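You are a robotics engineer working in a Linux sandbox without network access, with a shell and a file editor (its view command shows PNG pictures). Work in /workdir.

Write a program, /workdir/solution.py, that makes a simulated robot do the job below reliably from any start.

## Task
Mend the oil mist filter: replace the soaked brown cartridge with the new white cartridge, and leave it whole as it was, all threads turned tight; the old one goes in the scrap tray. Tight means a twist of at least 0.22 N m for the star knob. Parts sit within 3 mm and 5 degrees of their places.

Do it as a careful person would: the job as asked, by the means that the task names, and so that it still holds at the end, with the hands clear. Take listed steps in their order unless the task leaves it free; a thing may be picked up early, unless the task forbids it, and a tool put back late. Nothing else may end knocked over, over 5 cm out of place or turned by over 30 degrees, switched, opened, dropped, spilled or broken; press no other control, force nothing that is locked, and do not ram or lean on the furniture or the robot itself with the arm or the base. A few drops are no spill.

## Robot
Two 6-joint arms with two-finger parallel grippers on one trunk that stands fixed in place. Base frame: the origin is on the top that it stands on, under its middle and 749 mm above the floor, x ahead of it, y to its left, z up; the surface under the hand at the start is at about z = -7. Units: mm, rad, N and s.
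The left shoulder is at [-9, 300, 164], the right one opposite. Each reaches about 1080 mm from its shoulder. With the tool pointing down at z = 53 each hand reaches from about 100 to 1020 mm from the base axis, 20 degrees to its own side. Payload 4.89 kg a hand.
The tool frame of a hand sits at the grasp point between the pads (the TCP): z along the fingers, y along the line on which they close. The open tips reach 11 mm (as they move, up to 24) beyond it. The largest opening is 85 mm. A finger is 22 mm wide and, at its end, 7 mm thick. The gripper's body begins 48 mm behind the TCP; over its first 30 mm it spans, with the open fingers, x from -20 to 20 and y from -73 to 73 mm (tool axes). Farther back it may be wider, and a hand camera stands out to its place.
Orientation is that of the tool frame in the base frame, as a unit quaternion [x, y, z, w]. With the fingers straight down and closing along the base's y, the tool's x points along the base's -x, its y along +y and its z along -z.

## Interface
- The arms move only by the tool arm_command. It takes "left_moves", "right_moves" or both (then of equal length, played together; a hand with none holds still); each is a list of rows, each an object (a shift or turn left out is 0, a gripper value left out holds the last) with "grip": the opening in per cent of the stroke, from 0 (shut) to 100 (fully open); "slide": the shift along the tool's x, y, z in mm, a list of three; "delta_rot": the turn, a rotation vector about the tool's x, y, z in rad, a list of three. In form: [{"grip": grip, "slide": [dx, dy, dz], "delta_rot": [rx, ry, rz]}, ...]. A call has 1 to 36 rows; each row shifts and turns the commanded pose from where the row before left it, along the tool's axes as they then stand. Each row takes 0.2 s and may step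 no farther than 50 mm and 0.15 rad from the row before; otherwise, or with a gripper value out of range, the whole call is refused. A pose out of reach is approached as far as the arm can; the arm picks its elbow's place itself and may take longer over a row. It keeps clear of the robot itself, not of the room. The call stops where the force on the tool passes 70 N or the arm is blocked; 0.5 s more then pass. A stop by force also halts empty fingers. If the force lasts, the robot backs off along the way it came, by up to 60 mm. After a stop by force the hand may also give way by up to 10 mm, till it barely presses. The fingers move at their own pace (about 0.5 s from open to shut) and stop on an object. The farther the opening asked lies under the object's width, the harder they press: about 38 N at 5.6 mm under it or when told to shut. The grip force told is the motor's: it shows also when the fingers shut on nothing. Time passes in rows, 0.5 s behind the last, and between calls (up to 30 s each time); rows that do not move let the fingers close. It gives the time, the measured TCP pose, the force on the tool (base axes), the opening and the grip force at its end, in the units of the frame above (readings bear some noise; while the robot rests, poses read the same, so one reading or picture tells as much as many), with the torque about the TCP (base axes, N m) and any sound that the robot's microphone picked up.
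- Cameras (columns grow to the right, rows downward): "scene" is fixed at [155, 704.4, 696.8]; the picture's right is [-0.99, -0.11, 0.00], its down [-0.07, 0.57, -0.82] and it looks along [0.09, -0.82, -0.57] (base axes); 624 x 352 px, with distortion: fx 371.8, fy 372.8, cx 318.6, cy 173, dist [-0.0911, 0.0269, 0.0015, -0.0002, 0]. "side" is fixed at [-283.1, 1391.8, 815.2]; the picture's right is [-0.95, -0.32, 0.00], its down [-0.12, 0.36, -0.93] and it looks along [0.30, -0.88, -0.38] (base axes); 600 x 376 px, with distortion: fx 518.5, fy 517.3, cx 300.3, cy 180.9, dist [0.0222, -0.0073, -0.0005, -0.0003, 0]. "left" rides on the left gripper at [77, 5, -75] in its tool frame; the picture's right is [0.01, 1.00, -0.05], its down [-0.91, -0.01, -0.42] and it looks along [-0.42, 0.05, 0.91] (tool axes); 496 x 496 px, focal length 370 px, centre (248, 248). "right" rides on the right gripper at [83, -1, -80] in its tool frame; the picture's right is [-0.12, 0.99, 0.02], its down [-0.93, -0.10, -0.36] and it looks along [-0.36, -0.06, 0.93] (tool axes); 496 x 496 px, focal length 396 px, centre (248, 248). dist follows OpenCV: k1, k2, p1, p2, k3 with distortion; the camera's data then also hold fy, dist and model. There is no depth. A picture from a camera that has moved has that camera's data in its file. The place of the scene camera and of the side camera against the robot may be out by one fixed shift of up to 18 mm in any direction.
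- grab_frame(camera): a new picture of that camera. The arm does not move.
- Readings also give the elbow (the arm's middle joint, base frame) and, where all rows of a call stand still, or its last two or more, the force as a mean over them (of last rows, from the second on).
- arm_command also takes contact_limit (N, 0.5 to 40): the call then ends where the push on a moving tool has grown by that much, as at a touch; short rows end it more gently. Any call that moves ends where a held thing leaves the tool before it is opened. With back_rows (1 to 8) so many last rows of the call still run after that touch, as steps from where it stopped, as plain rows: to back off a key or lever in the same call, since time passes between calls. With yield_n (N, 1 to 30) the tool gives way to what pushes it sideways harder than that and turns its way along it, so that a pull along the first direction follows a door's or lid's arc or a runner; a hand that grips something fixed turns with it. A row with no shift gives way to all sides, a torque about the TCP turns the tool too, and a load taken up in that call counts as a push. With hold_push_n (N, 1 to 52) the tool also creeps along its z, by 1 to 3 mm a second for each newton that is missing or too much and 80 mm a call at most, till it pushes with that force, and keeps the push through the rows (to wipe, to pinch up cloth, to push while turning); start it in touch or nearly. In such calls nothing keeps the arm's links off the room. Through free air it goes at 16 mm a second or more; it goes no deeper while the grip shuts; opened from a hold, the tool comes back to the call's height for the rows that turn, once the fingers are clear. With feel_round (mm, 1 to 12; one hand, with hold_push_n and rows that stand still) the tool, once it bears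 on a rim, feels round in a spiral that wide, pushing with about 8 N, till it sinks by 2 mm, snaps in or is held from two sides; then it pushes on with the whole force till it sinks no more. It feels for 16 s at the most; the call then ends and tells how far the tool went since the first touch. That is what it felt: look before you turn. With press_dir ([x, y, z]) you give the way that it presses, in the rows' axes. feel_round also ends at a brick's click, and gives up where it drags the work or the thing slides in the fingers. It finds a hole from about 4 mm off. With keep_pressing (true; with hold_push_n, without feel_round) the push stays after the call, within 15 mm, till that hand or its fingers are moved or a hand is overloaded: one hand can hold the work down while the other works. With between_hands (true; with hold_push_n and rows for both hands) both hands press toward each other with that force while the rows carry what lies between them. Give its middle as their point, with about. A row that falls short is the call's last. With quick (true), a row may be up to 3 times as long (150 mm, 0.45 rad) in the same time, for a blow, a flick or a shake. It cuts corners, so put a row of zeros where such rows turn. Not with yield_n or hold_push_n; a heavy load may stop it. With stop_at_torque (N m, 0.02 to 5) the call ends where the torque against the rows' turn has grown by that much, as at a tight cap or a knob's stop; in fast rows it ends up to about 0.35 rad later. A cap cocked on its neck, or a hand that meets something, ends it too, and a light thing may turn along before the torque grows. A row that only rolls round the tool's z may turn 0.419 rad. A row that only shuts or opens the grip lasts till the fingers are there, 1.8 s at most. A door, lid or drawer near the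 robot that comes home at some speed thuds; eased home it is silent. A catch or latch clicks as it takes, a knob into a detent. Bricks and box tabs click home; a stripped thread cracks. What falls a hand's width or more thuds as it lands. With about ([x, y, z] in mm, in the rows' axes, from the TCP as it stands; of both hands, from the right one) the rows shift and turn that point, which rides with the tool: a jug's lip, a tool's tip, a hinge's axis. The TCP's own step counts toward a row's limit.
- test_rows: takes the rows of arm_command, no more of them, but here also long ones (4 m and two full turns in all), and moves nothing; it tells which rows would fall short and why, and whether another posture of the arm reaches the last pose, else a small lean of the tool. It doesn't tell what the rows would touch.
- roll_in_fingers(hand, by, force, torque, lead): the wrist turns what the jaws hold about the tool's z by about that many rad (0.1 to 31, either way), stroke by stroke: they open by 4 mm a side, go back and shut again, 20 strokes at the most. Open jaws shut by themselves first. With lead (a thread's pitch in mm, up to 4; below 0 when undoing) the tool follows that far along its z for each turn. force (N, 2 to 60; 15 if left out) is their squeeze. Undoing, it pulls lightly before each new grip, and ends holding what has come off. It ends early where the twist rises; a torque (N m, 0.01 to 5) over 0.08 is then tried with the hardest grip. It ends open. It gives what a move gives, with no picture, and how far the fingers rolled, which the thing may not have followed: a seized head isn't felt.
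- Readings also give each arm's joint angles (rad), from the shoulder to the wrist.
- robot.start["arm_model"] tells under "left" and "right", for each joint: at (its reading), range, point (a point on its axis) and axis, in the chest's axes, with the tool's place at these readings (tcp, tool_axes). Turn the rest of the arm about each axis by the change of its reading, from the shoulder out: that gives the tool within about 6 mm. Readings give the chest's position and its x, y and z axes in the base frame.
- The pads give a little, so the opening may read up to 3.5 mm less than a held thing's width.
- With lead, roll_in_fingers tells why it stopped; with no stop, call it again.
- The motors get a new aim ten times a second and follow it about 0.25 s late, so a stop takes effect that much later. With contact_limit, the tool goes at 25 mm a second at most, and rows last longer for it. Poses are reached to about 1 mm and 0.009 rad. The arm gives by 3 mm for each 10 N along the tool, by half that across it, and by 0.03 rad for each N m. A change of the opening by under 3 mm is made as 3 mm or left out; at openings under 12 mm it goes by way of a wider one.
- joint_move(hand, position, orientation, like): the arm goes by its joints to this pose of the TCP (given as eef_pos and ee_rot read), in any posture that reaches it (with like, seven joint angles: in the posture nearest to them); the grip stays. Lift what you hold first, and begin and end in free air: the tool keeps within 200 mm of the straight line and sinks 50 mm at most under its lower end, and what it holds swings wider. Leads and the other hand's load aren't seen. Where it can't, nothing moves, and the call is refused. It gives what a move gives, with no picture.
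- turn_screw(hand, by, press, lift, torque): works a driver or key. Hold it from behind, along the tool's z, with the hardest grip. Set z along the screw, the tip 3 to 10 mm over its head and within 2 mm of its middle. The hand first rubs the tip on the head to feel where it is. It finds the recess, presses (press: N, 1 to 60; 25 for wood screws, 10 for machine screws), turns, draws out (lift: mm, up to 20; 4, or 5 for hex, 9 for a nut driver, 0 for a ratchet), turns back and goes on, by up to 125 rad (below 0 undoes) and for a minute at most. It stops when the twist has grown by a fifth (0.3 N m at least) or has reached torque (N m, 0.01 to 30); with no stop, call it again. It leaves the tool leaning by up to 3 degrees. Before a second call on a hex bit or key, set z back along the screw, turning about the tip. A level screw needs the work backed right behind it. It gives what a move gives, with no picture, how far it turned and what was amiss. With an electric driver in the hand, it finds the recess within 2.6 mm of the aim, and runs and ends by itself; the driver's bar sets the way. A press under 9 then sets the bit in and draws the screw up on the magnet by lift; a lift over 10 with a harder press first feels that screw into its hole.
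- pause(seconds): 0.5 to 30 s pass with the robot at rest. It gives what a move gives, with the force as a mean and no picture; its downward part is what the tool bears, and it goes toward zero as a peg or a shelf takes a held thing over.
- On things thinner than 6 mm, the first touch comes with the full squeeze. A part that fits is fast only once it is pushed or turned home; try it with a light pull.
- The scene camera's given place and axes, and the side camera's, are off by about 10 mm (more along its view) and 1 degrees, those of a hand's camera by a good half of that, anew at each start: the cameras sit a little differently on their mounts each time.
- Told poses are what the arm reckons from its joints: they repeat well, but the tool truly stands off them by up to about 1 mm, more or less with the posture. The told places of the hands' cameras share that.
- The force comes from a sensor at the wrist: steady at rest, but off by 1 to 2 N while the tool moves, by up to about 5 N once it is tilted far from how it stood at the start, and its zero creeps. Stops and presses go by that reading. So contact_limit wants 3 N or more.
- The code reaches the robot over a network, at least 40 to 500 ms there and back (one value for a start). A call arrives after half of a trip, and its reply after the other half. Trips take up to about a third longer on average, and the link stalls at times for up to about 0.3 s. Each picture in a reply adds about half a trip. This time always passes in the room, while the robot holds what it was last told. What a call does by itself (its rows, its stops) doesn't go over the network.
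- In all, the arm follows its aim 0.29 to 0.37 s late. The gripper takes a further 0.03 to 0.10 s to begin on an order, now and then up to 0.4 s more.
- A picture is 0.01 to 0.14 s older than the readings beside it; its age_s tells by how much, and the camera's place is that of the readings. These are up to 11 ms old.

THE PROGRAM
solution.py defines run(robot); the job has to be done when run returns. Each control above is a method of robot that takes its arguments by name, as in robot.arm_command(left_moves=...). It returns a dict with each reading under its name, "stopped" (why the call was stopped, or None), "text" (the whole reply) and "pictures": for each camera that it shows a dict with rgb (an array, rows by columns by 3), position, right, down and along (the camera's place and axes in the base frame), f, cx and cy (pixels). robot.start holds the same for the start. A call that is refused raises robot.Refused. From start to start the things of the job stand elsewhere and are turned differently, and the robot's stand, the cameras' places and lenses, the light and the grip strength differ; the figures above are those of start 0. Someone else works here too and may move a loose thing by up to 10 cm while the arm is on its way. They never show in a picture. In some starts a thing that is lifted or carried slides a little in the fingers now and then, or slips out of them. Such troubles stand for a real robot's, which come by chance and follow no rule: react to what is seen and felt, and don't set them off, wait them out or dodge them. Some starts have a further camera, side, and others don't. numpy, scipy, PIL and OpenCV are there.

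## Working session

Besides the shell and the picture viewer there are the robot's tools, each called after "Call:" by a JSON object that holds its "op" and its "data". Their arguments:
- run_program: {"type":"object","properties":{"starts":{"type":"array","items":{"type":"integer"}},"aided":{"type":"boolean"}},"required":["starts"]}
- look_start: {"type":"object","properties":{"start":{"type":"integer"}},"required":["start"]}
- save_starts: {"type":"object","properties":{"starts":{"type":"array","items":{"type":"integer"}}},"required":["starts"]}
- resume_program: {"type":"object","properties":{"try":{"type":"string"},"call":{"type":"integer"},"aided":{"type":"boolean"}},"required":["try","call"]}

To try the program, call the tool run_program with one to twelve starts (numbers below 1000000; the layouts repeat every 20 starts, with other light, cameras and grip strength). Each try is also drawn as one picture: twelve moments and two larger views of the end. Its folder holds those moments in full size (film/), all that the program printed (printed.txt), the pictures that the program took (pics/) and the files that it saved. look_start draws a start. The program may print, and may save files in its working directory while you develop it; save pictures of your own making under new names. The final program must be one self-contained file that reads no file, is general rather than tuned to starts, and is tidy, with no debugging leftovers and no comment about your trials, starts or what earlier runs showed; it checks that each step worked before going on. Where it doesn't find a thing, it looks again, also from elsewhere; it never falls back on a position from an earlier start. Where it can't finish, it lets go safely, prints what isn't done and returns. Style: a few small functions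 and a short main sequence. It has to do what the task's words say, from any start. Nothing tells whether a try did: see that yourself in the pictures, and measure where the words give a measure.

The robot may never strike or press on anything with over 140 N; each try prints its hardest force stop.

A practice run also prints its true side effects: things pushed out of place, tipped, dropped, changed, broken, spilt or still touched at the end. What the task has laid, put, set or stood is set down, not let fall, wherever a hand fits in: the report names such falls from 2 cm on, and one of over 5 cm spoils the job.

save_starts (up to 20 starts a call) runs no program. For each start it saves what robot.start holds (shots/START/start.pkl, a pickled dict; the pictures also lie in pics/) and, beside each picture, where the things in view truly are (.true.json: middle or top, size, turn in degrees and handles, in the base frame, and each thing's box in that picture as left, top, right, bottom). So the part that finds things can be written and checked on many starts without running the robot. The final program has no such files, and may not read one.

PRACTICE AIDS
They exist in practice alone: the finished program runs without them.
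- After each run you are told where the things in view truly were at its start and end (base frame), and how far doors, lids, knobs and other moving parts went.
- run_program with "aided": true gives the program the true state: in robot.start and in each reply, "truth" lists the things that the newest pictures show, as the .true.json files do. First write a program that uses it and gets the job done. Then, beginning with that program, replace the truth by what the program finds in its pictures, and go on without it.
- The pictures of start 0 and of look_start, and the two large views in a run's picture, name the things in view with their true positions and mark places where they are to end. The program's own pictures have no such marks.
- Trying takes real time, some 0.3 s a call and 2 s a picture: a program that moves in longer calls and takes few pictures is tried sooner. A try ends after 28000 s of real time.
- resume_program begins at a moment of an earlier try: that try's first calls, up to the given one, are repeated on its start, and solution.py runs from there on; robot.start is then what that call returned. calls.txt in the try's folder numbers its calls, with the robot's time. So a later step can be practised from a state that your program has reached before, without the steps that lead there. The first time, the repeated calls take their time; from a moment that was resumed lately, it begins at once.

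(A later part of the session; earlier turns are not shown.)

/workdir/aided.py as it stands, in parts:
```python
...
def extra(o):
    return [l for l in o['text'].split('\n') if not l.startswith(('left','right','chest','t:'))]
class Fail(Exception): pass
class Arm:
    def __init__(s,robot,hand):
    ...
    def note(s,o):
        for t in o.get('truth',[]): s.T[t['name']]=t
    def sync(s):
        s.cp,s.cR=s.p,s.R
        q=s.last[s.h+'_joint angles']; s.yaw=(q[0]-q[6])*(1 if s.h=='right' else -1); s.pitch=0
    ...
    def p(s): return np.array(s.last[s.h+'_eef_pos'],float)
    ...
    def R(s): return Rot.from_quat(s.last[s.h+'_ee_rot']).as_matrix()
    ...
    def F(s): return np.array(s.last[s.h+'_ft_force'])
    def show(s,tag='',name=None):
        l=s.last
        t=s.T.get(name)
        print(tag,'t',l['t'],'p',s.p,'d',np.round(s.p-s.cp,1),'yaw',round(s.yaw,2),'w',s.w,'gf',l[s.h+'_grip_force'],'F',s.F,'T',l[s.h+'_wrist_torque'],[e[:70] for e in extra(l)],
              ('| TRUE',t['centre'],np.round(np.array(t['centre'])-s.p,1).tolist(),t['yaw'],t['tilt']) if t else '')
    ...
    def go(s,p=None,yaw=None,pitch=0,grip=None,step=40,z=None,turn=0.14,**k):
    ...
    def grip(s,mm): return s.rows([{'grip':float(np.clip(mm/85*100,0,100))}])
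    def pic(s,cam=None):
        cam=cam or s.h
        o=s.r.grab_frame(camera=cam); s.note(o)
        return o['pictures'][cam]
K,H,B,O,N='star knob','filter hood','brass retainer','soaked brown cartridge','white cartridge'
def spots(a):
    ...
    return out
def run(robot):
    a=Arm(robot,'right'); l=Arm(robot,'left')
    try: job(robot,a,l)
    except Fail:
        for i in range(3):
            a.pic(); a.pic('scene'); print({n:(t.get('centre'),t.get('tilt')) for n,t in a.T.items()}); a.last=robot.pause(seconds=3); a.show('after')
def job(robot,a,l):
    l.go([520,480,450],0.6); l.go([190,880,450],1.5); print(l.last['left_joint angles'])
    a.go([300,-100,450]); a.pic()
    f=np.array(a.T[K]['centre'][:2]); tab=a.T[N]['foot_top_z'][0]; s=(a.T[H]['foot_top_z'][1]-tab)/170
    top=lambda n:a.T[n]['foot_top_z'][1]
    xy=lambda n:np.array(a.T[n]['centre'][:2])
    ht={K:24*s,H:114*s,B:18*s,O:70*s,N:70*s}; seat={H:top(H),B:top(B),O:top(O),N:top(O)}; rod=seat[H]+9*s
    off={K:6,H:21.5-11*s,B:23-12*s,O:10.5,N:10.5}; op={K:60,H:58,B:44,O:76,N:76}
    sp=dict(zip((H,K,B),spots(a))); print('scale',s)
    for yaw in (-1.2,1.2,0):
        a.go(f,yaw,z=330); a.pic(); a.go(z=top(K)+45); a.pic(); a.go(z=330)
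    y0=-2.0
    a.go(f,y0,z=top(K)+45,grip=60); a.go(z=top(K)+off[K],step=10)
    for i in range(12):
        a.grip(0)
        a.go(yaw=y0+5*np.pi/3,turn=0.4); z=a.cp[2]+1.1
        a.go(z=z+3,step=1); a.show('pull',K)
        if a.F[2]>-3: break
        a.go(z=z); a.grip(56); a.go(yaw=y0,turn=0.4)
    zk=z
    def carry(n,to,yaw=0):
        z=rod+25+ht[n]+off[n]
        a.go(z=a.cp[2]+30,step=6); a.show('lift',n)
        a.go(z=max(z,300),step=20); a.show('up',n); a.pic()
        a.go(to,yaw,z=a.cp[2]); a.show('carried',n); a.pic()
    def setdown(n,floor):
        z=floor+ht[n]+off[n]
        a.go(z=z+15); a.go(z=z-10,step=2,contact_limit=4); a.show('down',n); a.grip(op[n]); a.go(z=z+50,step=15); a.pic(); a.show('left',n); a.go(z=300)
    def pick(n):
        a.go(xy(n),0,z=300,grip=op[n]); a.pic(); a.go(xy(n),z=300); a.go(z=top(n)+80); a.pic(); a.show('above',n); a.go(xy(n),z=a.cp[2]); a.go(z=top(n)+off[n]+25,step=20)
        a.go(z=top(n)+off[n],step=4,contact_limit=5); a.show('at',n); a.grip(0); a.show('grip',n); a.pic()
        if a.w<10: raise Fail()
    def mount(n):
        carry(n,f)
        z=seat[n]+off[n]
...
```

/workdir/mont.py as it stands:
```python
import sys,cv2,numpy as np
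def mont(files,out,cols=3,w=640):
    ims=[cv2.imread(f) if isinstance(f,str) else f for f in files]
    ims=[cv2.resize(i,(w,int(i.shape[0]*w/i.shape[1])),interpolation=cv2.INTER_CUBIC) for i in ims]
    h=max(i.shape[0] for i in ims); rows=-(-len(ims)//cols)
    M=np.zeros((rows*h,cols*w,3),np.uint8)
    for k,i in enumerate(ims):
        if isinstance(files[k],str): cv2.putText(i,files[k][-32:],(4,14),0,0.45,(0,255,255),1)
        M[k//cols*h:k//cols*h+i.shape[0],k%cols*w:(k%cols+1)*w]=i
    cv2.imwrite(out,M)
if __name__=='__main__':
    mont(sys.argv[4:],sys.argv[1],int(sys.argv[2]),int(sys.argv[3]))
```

```bash
cd /workdir; f(){ sed -E "s/stopped in row//; s/\(right hand\): the//; s/ p \[[^]]*\]//; s/ gf [0-9.]*//; s/'\| TRUE', //; s/force on the tool changed by as mu//; s/  */ /g" $1; }; f runs/007_start5/printed.txt | grep -E "^(grip|lift|up|carried|down|mounted)" | sed -E 's/ T \[[^]]*\]//'; echo; f runs/007_start6/printed.txt | grep -E "^(pull|mounted|knob|back|screw|\[)"
```

```text
lift t 122.0 d [-0.6 -0.2 -1.1] yaw 3.24 w 37.6 F [-0.3 -0.7 -1.2] [] ([269.0, -138.0, 211.0], [-0.4, 0.2, -17.6], -164.0, 0)
up t 123.5 d [-0.9 -0.2 -1.2] yaw 3.24 w 37.6 F [ 0.1 -0.8 -1.2] [] ([269.0, -138.0, 281.0], [-0.1, 0.2, -17.8], -164.0, 0)
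carried t 129.3 d [-0.3 -0.4 -0.4] yaw 0 w 37.6 F [ 0.1 -0.5 -0.3] [] ([329.0, -320.0, 282.0], [-0.7, 0.4, -17.6], 11.0, 0)
down t 134.4 d [-0.2 -0.4 0. ] yaw 0 w 37.6 F [ 0. -1. 0.7] [' 11 '] ([330.0, -320.0, 6.0], [0.2, 0.4, -17.9], 11.0, 0)
grip t 149.5 d [-0.1 -0.7 -0.1] yaw 0 w 34.4 F [ 0. -0.8 0.3] [] ([269.0, -138.0, 104.0], [-0.9, 0.7, -64.9], -97.0, 0)
lift t 151.5 d [-0.3 -0.9 -0.4] yaw 0 w 34.4 F [-0.7 -1.2 -2. ] [] ([269.0, -139.0, 134.0], [-0.7, -0.1, -64.6], -97.0, 0)
up t 153.4 d [-0.4 -0.7 -0.6] yaw 0 w 34.4 F [-0.5 -1. -2. ] [] ([269.0, -139.0, 246.0], [-0.6, -0.3, -65.3], -97.0, 0)
carried t 155.4 d [-0.1 -0.3 -0.3] yaw 0 w 34.4 F [-0.2 -0.4 -1.2] [] ([369.0, -10.0, 246.0], [-0.9, 0.3, -65.6], -97.0, 0)
down t 160.1 d [ 0.2 -0.9 0. ] yaw 0 w 34.4 F [-0.4 -1.3 0.3] [' 11 '] ([370.0, -11.0, 50.0], [-0.2, -0.1, -64.7], -97.0, 0)
grip t 175.5 d [-0.3 -0.6 0. ] yaw 0 w 20.7 F [-1.1 -1. 0.7] [] ([270.0, -138.0, 125.0], [0.3, 0.6, -19.5], -97.0, 0)
lift t 177.5 d [-0.1 -0.5 0. ] yaw 0 w 20.7 F [-0.9 -0.5 -1. ] [] ([269.0, -138.0, 155.0], [-0.9, 0.5, -19.5], -97.0, 0)
up t 179.7 d [-0.7 -0.7 -0.5] yaw 0 w 20.7 F [-0.2 -0.6 -1.7] [] ([269.0, -138.0, 280.0], [-0.3, 0.7, -19.5], -102.0, 0)
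carried t 182.0 d [-0.3 -0.8 -0.6] yaw 0 w 20.7 F [-0.2 -1. -1. ] [] ([389.0, 109.0, 280.0], [-0.7, -0.2, -19.4], -102.0, 0)
down t 187.1 d [-0.1 -1.1 0. ] yaw 0 w 20.7 F [ 0.2 -0.7 -0.4] [' 11 '] ([389.0, 109.0, 3.0], [-0.9, 0.1, -20.2], -102.0, 0)
grip t 203.6 d [ 0.1 -0.4 0. ] yaw 0 w 49.6 F [-0.2 -0.6 0. ] [] ([270.0, -138.0, 82.0], [-0.1, 0.4, -44.5], -97.0, 0)
lift t 205.5 d [-0.1 -0.4 -0.5] yaw 0 w 49.6 F [-0.1 -0.8 -1.4] [] ([269.0, -138.0, 112.0], [-0.9, 0.4, -44.0], -97.0, 0)
up t 207.9 d [-0.5 -0.7 -0.5] yaw 0 w 49.6 F [ 0. -1. -1.7] [] ([269.0, -138.0, 255.0], [-0.5, 0.7, -44.5], -97.0, 0)
carried t 210.8 d [ 0.1 -0.2 -0.9] yaw 0 w 49.2 F [ 0.2 -1.3 -1.2] [] ([276.0, 229.0, 255.0], [-1.1, 0.2, -44.1], -100.0, 0)
down t 215.7 d [ 0.2 -0.6 0. ] yaw 0 w 49.2 F [ 0.4 -0.6 1. ] [' 10 '] ([276.0, 228.0, 33.0], [-1.2, -0.4, -43.9], -100.0, 0)
grip t 231.7 d [ 0.2 -0.4 0.3] yaw 0 w 49.6 F [-0.2 -1. 0.1] [] ([229.0, 57.0, 28.0], [-0.2, 0.4, -44.8], -31.0, 0)
lift t 233.6 d [-0.3 -0.6 0. ] yaw 0 w 49.6 F [-0.5 -0.9 -0.8] [] ([229.0, 57.0, 58.0], [0.3, 0.6, -44.5], -31.0, 0)
up t 236.4 d [-0.3 -0.9 0.2] yaw 0 w 49.6 F [ 0.1 -0.6 -2.1] [] ([228.0, 56.0, 256.0], [-0.7, -0.1, -44.2], -31.0, 0)
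carried t 238.3 d [0.1 0.1 0.3] yaw 0 w 48.8 F [-0.2 -0.3 -0.6] [] ([269.0, -138.0, 256.0], [-1.1, -0.1, -44.3], -27.0, 0)
mounted 0.4 t 247.5 d [ 0.2 -0.5 0. ] yaw 0 w 48.8 F [ 0.5 -1.2 0.5] [' 34 '] ([270.0, -138.0, 82.0], [-0.2, 0.5, -44.9], -27.0, 0)
grip t 263.8 d [ 0.5 -0.9 -0.4] yaw 0 w 20.7 F [ 0. -1.3 -0.2] [] ([389.0, 109.0, 4.0], [-0.5, 0.9, -19.1], -102.0, 0)
lift t 265.7 d [ 0.2 -1.2 -0.6] yaw 0 w 20.7 F [ 0.1 -0.9 -2.3] [] ([389.0, 108.0, 33.0], [-0.2, 0.2, -19.9], -102.0, 0)
up t 269.1 d [ 0.2 -0.8 -0.7] yaw 0 w 20.7 F [ 0.3 -0.7 -1.2] [] ([389.0, 108.0, 280.0], [-0.2, -0.2, -19.3], -102.0, 0)
carried t 271.4 d [-0.1 -0.3 -0.2] yaw 0 w 20.7 F [ 0.2 -0.4 -1.7] [] ([270.0, -138.0, 280.0], [0.1, 0.3, -19.8], -102.0, 0)
mounted -0.4 t 277.4 d [ 0.1 -0.3 0. ] yaw 0 w 20.3 F [ 0.3 -0.7 0.4] [' 17 '] ([270.0, -138.0, 125.0], [-0.1, 0.3, -19.1], -103.0, 0)
grip t 292.4 d [-0.2 -0.6 0.2] yaw 0 w 34.4 F [-0.6 -1.1 0.1] [] ([369.0, -11.0, 50.0], [-0.8, 0.6, -66.2], -97.0, 0)
lift t 294.4 d [-0.2 -0.9 -0.2] yaw 0 w 34.4 F [ 0.7 -0.9 -1.7] [] ([369.0, -11.0, 79.0], [-0.8, 0.9, -66.8], -97.0, 0)

[-1.574, -0.04, 0.0, 1.346, 1.3, 1.574, -0.073]
pull t 39.9 d [ 0.3 -0.5 -2.5] yaw 3.24 w 38.8 F [ 0.5 0.6 -9.3] T [0.02, -0.1, 0.03] [] ([274.0, -158.0, 180.0], [-0.3, 0.5, -18.6], -161.0, 0)
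pull t 51.6 d [ 0.3 -0.6 -2.4] yaw 3.24 w 38.8 F [ 0.2 0.7 -8.9] T [0.03, -0.19, 0.01] [] ([274.0, -158.0, 181.0], [-0.3, 0.6, -18.8], 139.0, 0)
pull t 63.2 d [ 0.3 -0.3 -2.4] yaw 3.24 w 38.8 F [ 1. 0.2 -9.2] T [0.08, -0.06, 0.03] [] ([274.0, -158.0, 182.0], [-0.3, 0.3, -18.9], 79.0, 0)
pull t 75.4 d [ 0.3 -0.2 -2.5] yaw 3.24 w 38.8 F [ 1.5 1. -9.4] T [-0.04, 0.02, 0.02] [] ([274.0, -158.0, 183.0], [-0.3, 0.2, -18.9], 20.0, 0)
pull t 87.8 d [ 0.3 -0.4 -2.7] yaw 3.24 w 38.8 F [ 0.8 0.4 -9.4] T [0.05, -0.09, 0.02] [] ([274.0, -158.0, 184.0], [-0.3, 0.4, -18.8], -40.0, 0)
pull t 99.9 d [ 0.2 -0.6 -3.1] yaw 3.24 w 38.8 F [ 1.1 0.7 -8.9] T [0.02, -0.04, 0.03] [] ([274.0, -158.0, 185.0], [-0.2, 0.6, -18.5], -100.0, 0)
pull t 112.2 d [ 0.3 -0.2 -0.1] yaw 3.24 w 38.8 F [-0.2 -0.2 -0.8] T [0.04, -0.04, -0.02] [] ([274.0, -158.0, 189.0], [-0.3, 0.2, -18.6], -160.0, 0)
mounted 0.6 t 226.9 d [ 0.4 -0.2 0. ] yaw 0 w 51.1 F [-0.3 0.3 1.1] T [-0.03, -0.08, -0.02] [' 35 '] ([274.0, -158.0, 88.0], [-0.4, 0.2, -46.1], 29.0, 0)
mounted -0.4 t 254.2 d [ 0.1 -0.5 0. ] yaw 0 w 21.7 F [-0.6 -0.2 1.2] T [0.01, -0.04, 0.01] [' 18 '] ([274.0, -158.0, 132.0], [-0.1, 0.5, -19.6], -102.0, 0)
mounted 0.5 t 282.4 d [ 0.4 -0.4 0. ] yaw 0 w 34.8 F [-0.1 -0.1 1.7] T [-0.05, -0.01, -0.01] [' 35 '] ([274.0, -158.0, 110.0], [-0.4, 0.4, -68.0], -105.0, 0)
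knob on 0.3 t 310.2 d [ 0.2 -0.4 0. ] yaw -2.2 w 38.8 F [0.2 0. 0.6] T [0.04, -0.04, -0.01] [' 17 '] ([273.0, -158.0, 187.0], [-1.2, 0.4, -18.0], -112.0, 4)
back t 314.5 d [ 0.3 -0.4 1.4] yaw 3.04 w 38.8 F [3.1 0.2 2.9] T [0.05, -0.09, 0.0] [] ([273.0, -158.0, 187.0], [-1.3, 0.4, -17.9], -171.0, 4)
screw t 322.2 d [ 0.1 -0.2 1.4] yaw -2.2 w 38.8 F [2.7 1.3 2.8] T [-0.04, -0.07, -0.02] [] ([273.0, -158.0, 187.0], [-1.1, 0.2, -17.9], -111.0, 4)
screw t 336.7 d [ 0. -0.7 0.4] yaw -2.2 w 38.8 F [0.1 0.8 0.4] T [-0.05, -0.01, 0.02] [] ([274.0, -158.0, 185.0], [0.0, 0.7, -17.8], -51.0, 0)
screw t 351.8 d [-0.1 -0.9 0.1] yaw -2.2 w 38.4 F [-0.2 0.5 -0.2] T [-0.02, -0.05, 0.0] [] ([274.0, -158.0, 183.0], [0.1, 0.9, -18.4], 9.0, 0)
screw t 367.7 d [ 0.1 -0.6 0.1] yaw -2.2 w 38.4 F [-0.3 0.2 0.1] T [0.0, -0.07, 0.01] [] ([274.0, -158.0, 182.0], [-0.1, 0.6, -18.3], 69.0, 0)
screw t 382.0 d [ 0.2 -0.6 -0. ] yaw -2.2 w 38.4 F [ 0. 0.5 -0.1] T [-0.03, -0.08, 0.0] [] ([274.0, -158.0, 181.0], [-0.2, 0.6, -18.1], 129.0, 0)
screw t 396.5 d [ 0.2 -0.7 0.5] yaw -2.2 w 38.4 F [4.3 0.5 2.3] T [-0.02, 0.28, 0.05] [] ([274.0, -158.0, 180.0], [-0.2, 0.7, -18.5], -171.0, 0)
screw t 412.4 d [-0.3 -0.8 0.5] yaw -2.2 w 38.8 F [-1.7 1.9 2.8] T [-0.26, -0.35, 0.02] [] ([274.0, -158.0, 179.0], [0.3, 0.8, -18.4], -111.0, 0)
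screw t 423.5 d [0. 0. 0.] yaw 0.89 w 38.8 F [-1.3 0.8 0.1] T [0.24, -0.05, -0.28] [' 16 torque grew by the amount asked; t'] ([274.0, -158.0, 179.0], [-0.5, 0.3, -17.8], 126.0, 0)
```

Call:
{"op": "save_starts", "data": {"starts": [20,21,22,23,24,25,26,27,28,29,30,31,32,33,34,35,36,37,38,39]}}

```text
shots/20: start.pkl, pics/000_scene.true.json, pics/000_right.true.json, pics/000_left.true.json, pics/000_side.true.json
shots/21: start.pkl, pics/000_scene.true.json, pics/000_right.true.json, pics/000_left.true.json, pics/000_side.true.json
shots/22: start.pkl, pics/000_scene.true.json, pics/000_right.true.json, pics/000_left.true.json, pics/000_side.true.json
shots/23: start.pkl, pics/000_scene.true.json, pics/000_right.true.json, pics/000_left.true.json, pics/000_side.true.json
shots/24: start.pkl, pics/000_scene.true.json, pics/000_right.true.json, pics/000_left.true.json, pics/000_side.true.json
shots/25: start.pkl, pics/000_scene.true.json, pics/000_right.true.json, pics/000_left.true.json, pics/000_side.true.json
shots/26: start.pkl, pics/000_scene.true.json, pics/000_right.true.json, pics/000_left.true.json, pics/000_side.true.json
shots/27: start.pkl, pics/000_scene.true.json, pics/000_right.true.json, pics/000_left.true.json, pics/000_side.true.json
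shots/28: start.pkl, pics/000_scene.true.json, pics/000_right.true.json, pics/000_left.true.json, pics/000_side.true.json
shots/29: start.pkl, pics/000_scene.true.json, pics/000_right.true.json, pics/000_left.true.json, pics/000_side.true.json
shots/30: start.pkl, pics/000_scene.true.json, pics/000_right.true.json, pics/000_left.true.json, pics/000_side.true.json
shots/31: start.pkl, pics/000_scene.true.json, pics/000_right.true.json, pics/000_left.true.json, pics/000_side.true.json
shots/32: start.pkl, pics/000_scene.true.json, pics/000_right.true.json, pics/000_left.true.json, pics/000_side.true.json
shots/33: start.pkl, pics/000_scene.true.json, pics/000_right.true.json, pics/000_left.true.json, pics/000_side.true.json
shots/34: start.pkl, pics/000_scene.true.json, pics/000_right.true.json, pics/000_left.true.json, pics/000_side.true.json
shots/35: start.pkl, pics/000_scene.true.json, pics/000_right.true.json, pics/000_left.true.json, pics/000_side.true.json
shots/36: start.pkl, pics/000_scene.true.json, pics/000_right.true.json, pics/000_left.true.json, pics/000_side.true.json
shots/37: start.pkl, pics/000_scene.true.json, pics/000_right.true.json, pics/000_left.true.json, pics/000_side.true.json
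shots/38: start.pkl, pics/000_scene.true.json, pics/000_right.true.json, pics/000_left.true.json, pics/000_side.true.json
shots/39: start.pkl, pics/000_scene.true.json, pics/000_right.true.json, pics/000_left.true.json, pics/000_side.true.json
```

```bash
cd /workdir; cat > tr.py <<'E'
import json,glob,pickle,numpy as np,sys
from scipy.spatial.transform import Rotation as Rot
for s in sorted(range(40),key=lambda s:(s%20,s)):
    th={}
    for f in glob.glob(f'shots/{s}/pics/*.true.json'):
        for t in json.load(open(f))['things']: th[t['name']]=t
    st=pickle.load(open(f'shots/{s}/start.pkl','rb'))
    c=st['pictures']['right']; R=Rot.from_quat(st['right_ee_rot']).as_matrix()
    g=lambda n:[int(v) for v in th[n].get('centre',th[n].get('top'))[:2]] if n in th else None
    print(s,g('star knob'),g('white cartridge'),th['white cartridge']['tilt'],g('mist scrap'),g('leaflet'),c['rgb'].shape[:2],int(c['f']),c.get('dist'),np.round(R.T@(c['position']-st['right_eef_pos'])).astype(int),np.round(R.T@c['along'],2),set(th)-{'star knob','white cartridge','mist scrap','leaflet','scrap tray','filter hood','brass retainer','soaked brown cartridge'} or '')
E
python3 tr.py; d=runs/007_start6/pics; ls $d/*right.png | wc -l; python3 mont.py pics/m1.png 8 248 $d/*right.png
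```

```text
0 [223, -114] [299, 1] 0 [227, 164] [454, -66] (496, 496) 395 None [ 82  -2 -79] [-0.36 -0.06  0.93] 
20 [223, -114] [299, 1] 0 [227, 164] [454, -66] (496, 496) 450 None [ 75  -5 -72] [-0.44  0.02  0.9 ] 
1 [316, -67] [208, 52] 0 [251, 274] [520, -91] (496, 496) 425 None [ 81  -4 -73] [-0.43 -0.02  0.9 ] 
21 [316, -67] [208, 52] 0 [251, 274] [520, -91] (496, 496) 375 None [ 76  -7 -72] [-0.42  0.04  0.91] 
2 [295, -79] [302, -229] 0 [110, 208] [448, 95] (496, 496) 385 None [ 82   4 -73] [-0.39  0.03  0.92] 
22 [295, -79] [302, -229] 0 [110, 208] [448, 95] (496, 496) 468 None [ 82   6 -74] [-0.49  0.05  0.87] 
3 [256, -78] [273, 50] 0 [150, 187] [473, -71] (496, 496) 420 None [ 82   0 -73] [-0.41  0.01  0.91] 
23 [256, -78] [273, 50] 0 [150, 187] [473, -71] (496, 496) 466 None [ 81   5 -76] [-0.41 -0.04  0.91] 
4 [247, -120] [251, 8] 0 [278, 239] [473, -254] (496, 496) 375 None [ 84  -4 -77] [-0.44  0.01  0.9 ] 
24 [248, -120] [251, 8] 0 [278, 240] [473, -254] (496, 496) 455 None [ 76   2 -73] [-0.5   0.03  0.86] 
5 [270, -138] [229, 57] 0 [277, 229] [515, -89] (496, 496) 435 None [ 83  -2 -75] [-0.4   0.03  0.91] 
25 [270, -138] [229, 57] 0 [277, 229] [515, -89] (496, 496) 420 None [ 81  -6 -79] [-0.36  0.06  0.93] 
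6 [274, -158] [269, 29] 0 [322, 188] [533, -149] (496, 496) 409 None [ 80   1 -75] [-0.49 -0.02  0.87] 
26 [274, -158] [269, 29] 0 [322, 188] [533, -149] (496, 496) 449 None [ 78   4 -74] [-0.47 -0.02  0.88] 
7 [324, -72] [417, -78] 0 [290, 137] [570, -48] (496, 496) 457 None [ 82   0 -72] [-0.41 -0.02  0.91] 
27 [324, -72] [417, -78] 0 [290, 137] [570, -48] (496, 496) 412 None [ 85   5 -79] [-0.49 -0.    0.87] 
8 [264, -74] [244, -203] 0 [345, 118] [532, -114] (496, 496) 396 None [ 82  -4 -75] [-0.48 -0.05  0.88] 
28 [264, -74] [244, -203] 0 [345, 118] [532, -114] (496, 496) 375 None [ 82   0 -76] [-0.42 -0.03  0.91] 
9 [316, -147] [165, -78] 0 [404, 68] [584, -189] (496, 496) 387 None [ 78   6 -76] [-0.43  0.06  0.9 ] 
29 [316, -147] [165, -78] 0 [404, 68] None (496, 496) 449 None [ 79   2 -77] [-0.36  0.03  0.93] 
10 [300, -113] [328, 23] 0 [275, 242] [483, -14] (496, 496) 383 None [ 76   0 -78] [-0.45  0.01  0.89] 
30 [300, -113] [328, 23] 0 [275, 242] [483, -14] (496, 496) 429 None [ 79  -5 -77] [-0.36  0.04  0.93] 
11 [194, -139] [330, 32] 0 [175, 218] [423, -266] (496, 496) 419 None [ 81  -7 -73] [-0.38 -0.05  0.92] 
31 [194, -139] [330, 32] 0 [175, 218] [423, -266] (496, 496) 444 None [ 85  -2 -79] [-0.44 -0.03  0.9 ] 
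12 [330, -99] [220, 65] 0 [276, 222] [523, -7] (496, 496) 392 None [ 74  -3 -75] [-0.42  0.04  0.91] 
32 [330, -99] [220, 65] 0 [276, 222] [523, -7] (496, 496) 409 None [ 85  -5 -78] [-0.41  0.02  0.91] 
13 [293, -171] [196, -19] 0 [339, 183] [473, -266] (496, 496) 420 None [ 79   5 -73] [-0.41 -0.02  0.91] 
33 [293, -171] [196, -19] 0 [339, 183] [473, -266] (496, 496) 418 None [ 77  -2 -77] [-0.48 -0.05  0.88] 
14 [240, -116] [283, -8] 0 [321, 129] [491, -238] (496, 496) 406 None [ 81  -3 -73] [-0.36 -0.01  0.93] 
34 [240, -116] [283, -8] 0 [321, 129] [491, -238] (496, 496) 433 None [ 81  -6 -74] [-0.46  0.03  0.89] 
15 [291, -96] [121, 56] 0 [238, 244] [490, -156] (496, 496) 387 None [ 77   3 -79] [-0.39  0.05  0.92] 
35 [291, -96] [121, 56] 0 [238, 244] [490, -156] (496, 496) 412 None [ 82   2 -73] [-0.39  0.05  0.92] 
16 [348, -110] [254, 8] 0 [318, 138] None (496, 496) 457 None [ 77   0 -73] [-0.39  0.03  0.92] 
36 [348, -110] [254, 8] 0 [318, 138] [591, -60] (496, 496) 401 None [ 77   2 -79] [-0.46 -0.03  0.89] 
17 [360, -77] [232, -54] 0 [375, 87] None (496, 496) 369 None [ 83   2 -74] [-0.5   0.01  0.87] 
37 [360, -77] [232, -54] 0 [375, 87] [597, -51] (496, 496) 426 None [ 83   0 -75] [-0.36 -0.06  0.93] 
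18 [311, -44] [331, 86] 0 [287, 197] [571, 1] (496, 496) 435 None [ 79   3 -77] [-0.38 -0.04  0.92] 
38 [311, -44] [331, 86] 0 [287, 197] [571, 1] (496, 496) 458 None [ 80  -3 -73] [-0.45  0.03  0.89] 
19 [321, -130] [184, -67] 0 [365, 112] [595, -89] (496, 496) 397 None [ 76   4 -78] [-0.44 -0.04  0.9 ] 
39 [321, -130] [184, -67] 0 [365, 112] None (496, 496) 403 None [ 84   5 -75] [-0.36 -0.01  0.93] 
60
```

View /workdir/pics/m1.png

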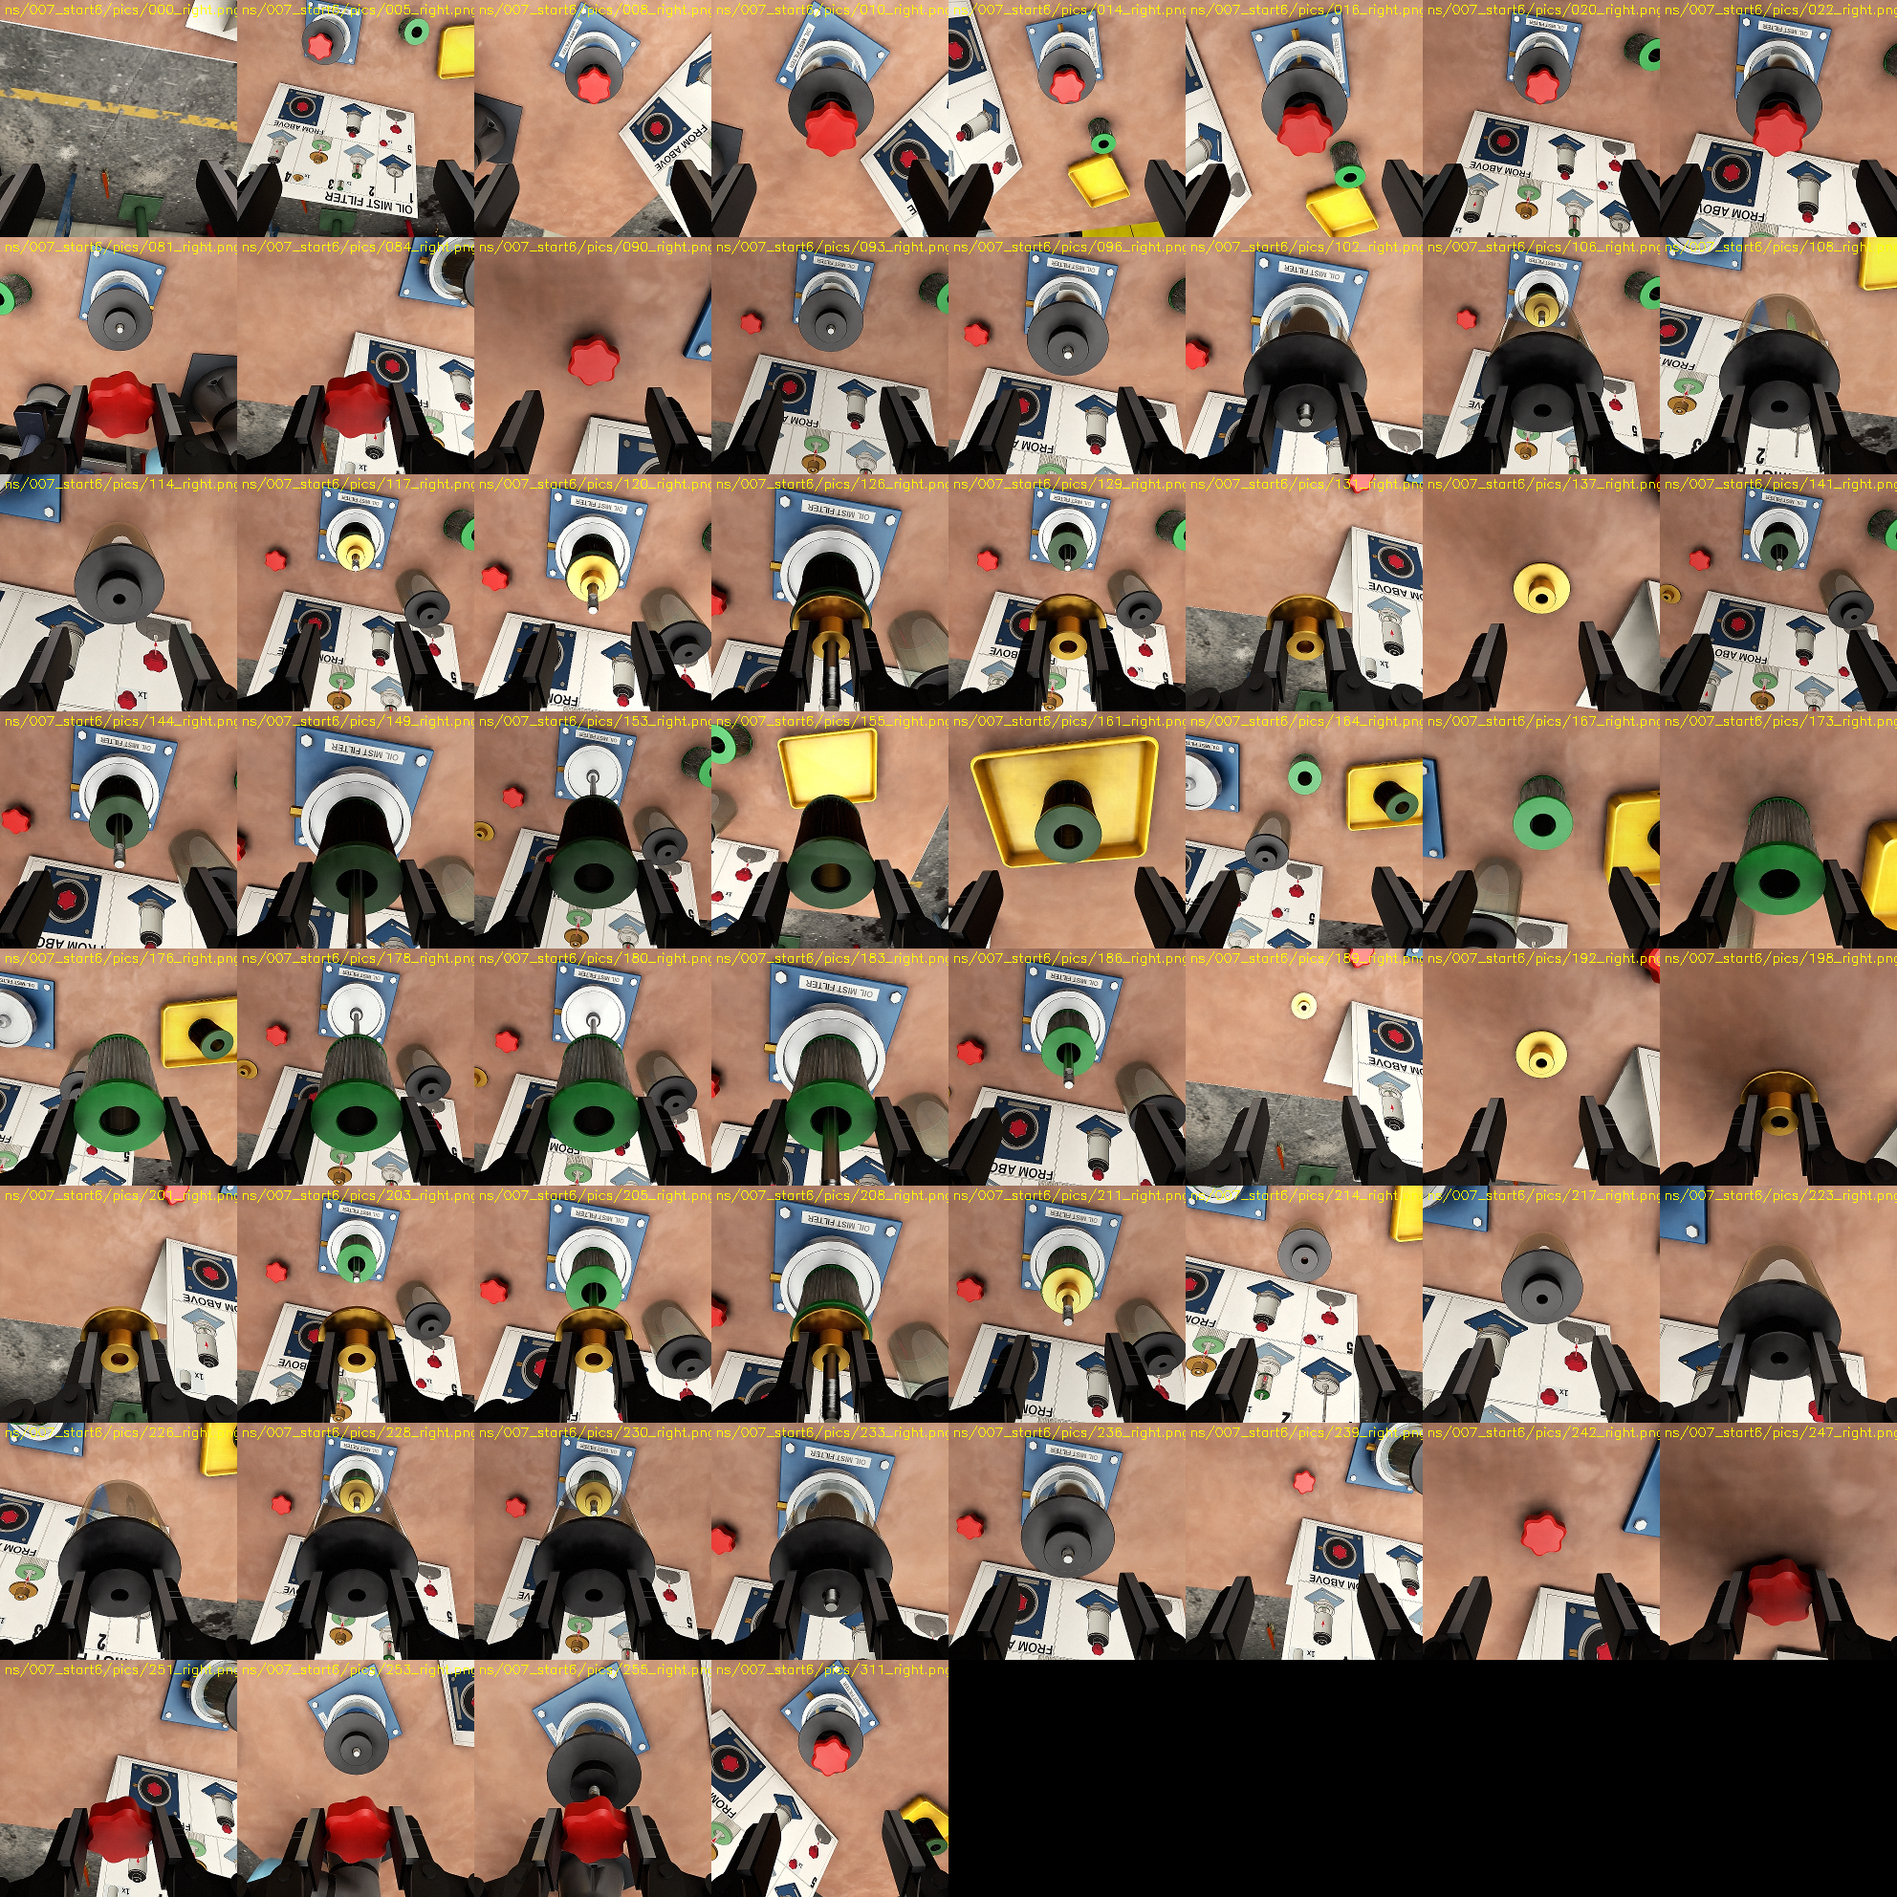

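```bash
cd /workdir; python3 - <<'E'
s=open('aided.py').read()
s=s.replace("""    def pic(s,cam=None):
        cam=cam or s.h
        o=s.r.grab_frame(camera=cam); s.note(o)
""","""    def pic(s,tag='',cam=None):
        cam=cam or s.h
        o=s.r.grab_frame(camera=cam); s.note(o)
        c=dict(o['pictures'][cam]); c['rgb']=cv2.imencode('.png',c['rgb'])[1]
        LOG.append(dict(tag=tag,cam=c,T=dict(s.T),p=s.p,R=s.R,cp=s.cp,cR=s.cR,w=s.w))
""").replace("class Fail","LOG=[]\nclass Fail")
s=s[:s.index("def run(robot)")]+'''
def run(robot):
    a=Arm(robot,'right'); l=Arm(robot,'left')
    try: job(robot,a,l)
    except Fail: print('gave up')
    pickle.dump(LOG,open('log.pkl','wb'))
    print('\\n'*3+'.'*1500)
def survey(a,tag):
    for y in (-280,-40,200):
        a.go([340,y,490],0,-0.4,grip=85); a.pic(tag)
def job(robot,a,l):
    l.go([520,480,450],0.6); l.go([190,880,450],1.5)
    survey(a,'survey')
    f=np.array(a.T[K]['centre'][:2]); tab=a.T[N]['foot_top_z'][0]; s=(a.T[H]['foot_top_z'][1]-tab)/170
    top=lambda n:a.T[n]['foot_top_z'][1]
    xy=lambda n:np.array(a.T[n]['centre'][:2])
    ht={K:24*s,H:114*s,B:18*s,O:70*s,N:70*s}; seat={H:top(H),B:top(B),O:top(O),N:top(O)}; rod=seat[H]+9*s
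    off={K:3,H:22.5-12*s,B:23.5-13*s,O:53*s-46,N:53*s-46}; op={K:60,H:58,B:44,O:76,N:76}
    sp=dict(zip((H,K,B),spots(a))); print('scale',s)
    for yaw,zs in ((-1.5,(140,40)),(0,(40,140)),(1.5,(140,40))):
        for z in zs: a.go(f,yaw,z=top(K)+z); a.pic('calib')
    o=robot.test_rows(right_moves=[{'slide':[0,0,-100]},{'slide':(a.cR.T@(np.array([110,-200,0])-np.r_[f,0])).tolist()},{'slide':[0,0,300]}]); print('TEST',o)
    o=robot.test_rows(right_moves=[{'slide':[0,0,-100]},{'delta_rot':[0,0,2]}]); print('TEST',o)
    a.grip(0); a.go(z=top(K)+30); a.go(z=top(K)+10,step=1,contact_limit=4); a.show('touch',K); LOG.append(dict(tag='touch',p=a.p)); a.go(z=top(K)+45)
    y0=np.radians((a.T[K]['yaw']+30)%60-120)
    a.go(f,y0,z=top(K)+45,grip=60); a.go(z=top(K)+off[K],step=10)
    for i in range(12):
        a.grip(0)
        if i==0: a.show('grip',K); a.pic('grip '+K)
        a.go(yaw=y0+4*np.pi/3,turn=0.4); z=a.cp[2]+0.85
        a.go(z=z+3,step=1.5); a.show('pull',K)
        if a.F[2]>-3.5: break
        a.go(z=z); a.grip(56); a.go(yaw=y0,turn=0.4)
    zk=z
    def carry(n,to,yaw=0):
        z=rod+25+ht[n]+off[n]
        a.go(z=a.cp[2]+10,step=5); a.show('lift',n)
        a.go(z=z,step=15); a.show('up',n)
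        a.go(to,yaw,z=a.cp[2],step=30); a.show('carried',n); a.pic('held '+n)
    def setdown(n,floor):
        z=floor+ht[n]+off[n]
        a.go(z=z+15); a.go(z=z-10,step=2,contact_limit=4); a.show('down',n); a.grip(op[n]); a.go(z=z+50,step=15); a.pic('left '+n); a.show('left',n); a.go(z=300)
    def pick(n):
        a.go(z=300); a.go(xy(n),0.5,z=300,grip=op[n]); a.go(xy(n),z=300); a.go(z=max(top(n)+60,rod+30 if np.linalg.norm(xy(n)-f)<30 else 0)); a.pic('above '+n); a.show('above',n); a.go(xy(n),z=a.cp[2])
        if n==K: a.go(yaw=np.radians((a.T[K]['yaw']+30)%60))
        a.go(z=top(n)+off[n]+25,step=20)
        a.go(z=top(n)+off[n],step=4,contact_limit=5); a.show('at',n); a.grip(0); a.show('grip',n); a.pic('grip '+n)
        if a.w<10: raise Fail()
    def mount(n):
        carry(n,f)
        z=seat[n]+off[n]
        a.go(z=rod+ht[n]+off[n]+10); a.go(z=z-6,step=4,contact_limit=6); a.show('mounted %.1f'%(a.p[2]-z),n)
        if a.p[2]-z>8: raise Fail()
        a.grip(op[n]); a.go(z=rod+45,step=15); a.pic('mounted '+n); a.show('left',n); a.go(z=300)
    def move(n,fn,held=False):
        for k in range(3):
            try:
                if not held: pick(n)
                return fn()
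            except Fail:
                held=False
                if a.w>5: a.pic('stuck '+n); raise
                a.show('SLIP',n); a.go(z=400); survey(a,'lost '+n); a.show('LANDED',n)
                if a.T[n]['tilt']>5:
                    for yaw in (0,1.5): a.go(xy(n),yaw,z=260); a.pic('fallen '+n); a.show('FALLEN',n)
                    raise
    move(K,lambda:(carry(K,sp[K]),setdown(K,tab)),True)
    for n in (H,B): move(n,lambda:(carry(n,sp[n]),setdown(n,tab)))
    move(O,lambda:(carry(O,a.T['mist scrap']['top'][:2],1.4),setdown(O,tab+4)))
    for n in (N,B,H): move(n,lambda:mount(n))
    move(K,lambda:carry(K,f,2.8)); a.go(z=zk+15); a.go(z=zk-10,step=1,contact_limit=4); a.show('knob on %.1f'%(a.p[2]-zk),K)
    a.go(z=a.cp[2]-2)
    for i in range(12):
        o=a.go(yaw=2.8-5*np.pi/3,turn=0.2,stop_at_torque=0.15); a.show('screw',K)
        if o['stopped']: break
        z=a.p[2]
        a.go(z=z); a.grip(56); a.go(yaw=2.8,turn=0.4); a.grip(0); a.go(z=z-1.1)
    a.last=robot.roll_in_fingers(hand='right',by=1.5,force=30,torque=0.35,lead=1.25); a.note(a.last); a.sync(); a.show('rolled',K); print(extra(a.last))
    a.grip(0)
    for i in range(6):
        a.go(yaw=a.yaw-0.03); a.show('tight',K)
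        a.last=robot.pause(seconds=1); a.show('  pause',K)
    a.grip(60); a.go(z=top(K)+40); a.pic('end'); a.show('end',K)
'''
open('aided.py','w').write(s)
E
cp aided.py solution.py; df -h . | tail -1
```

```text
/dev/vda        252G  1.7G   80G   3% /
```

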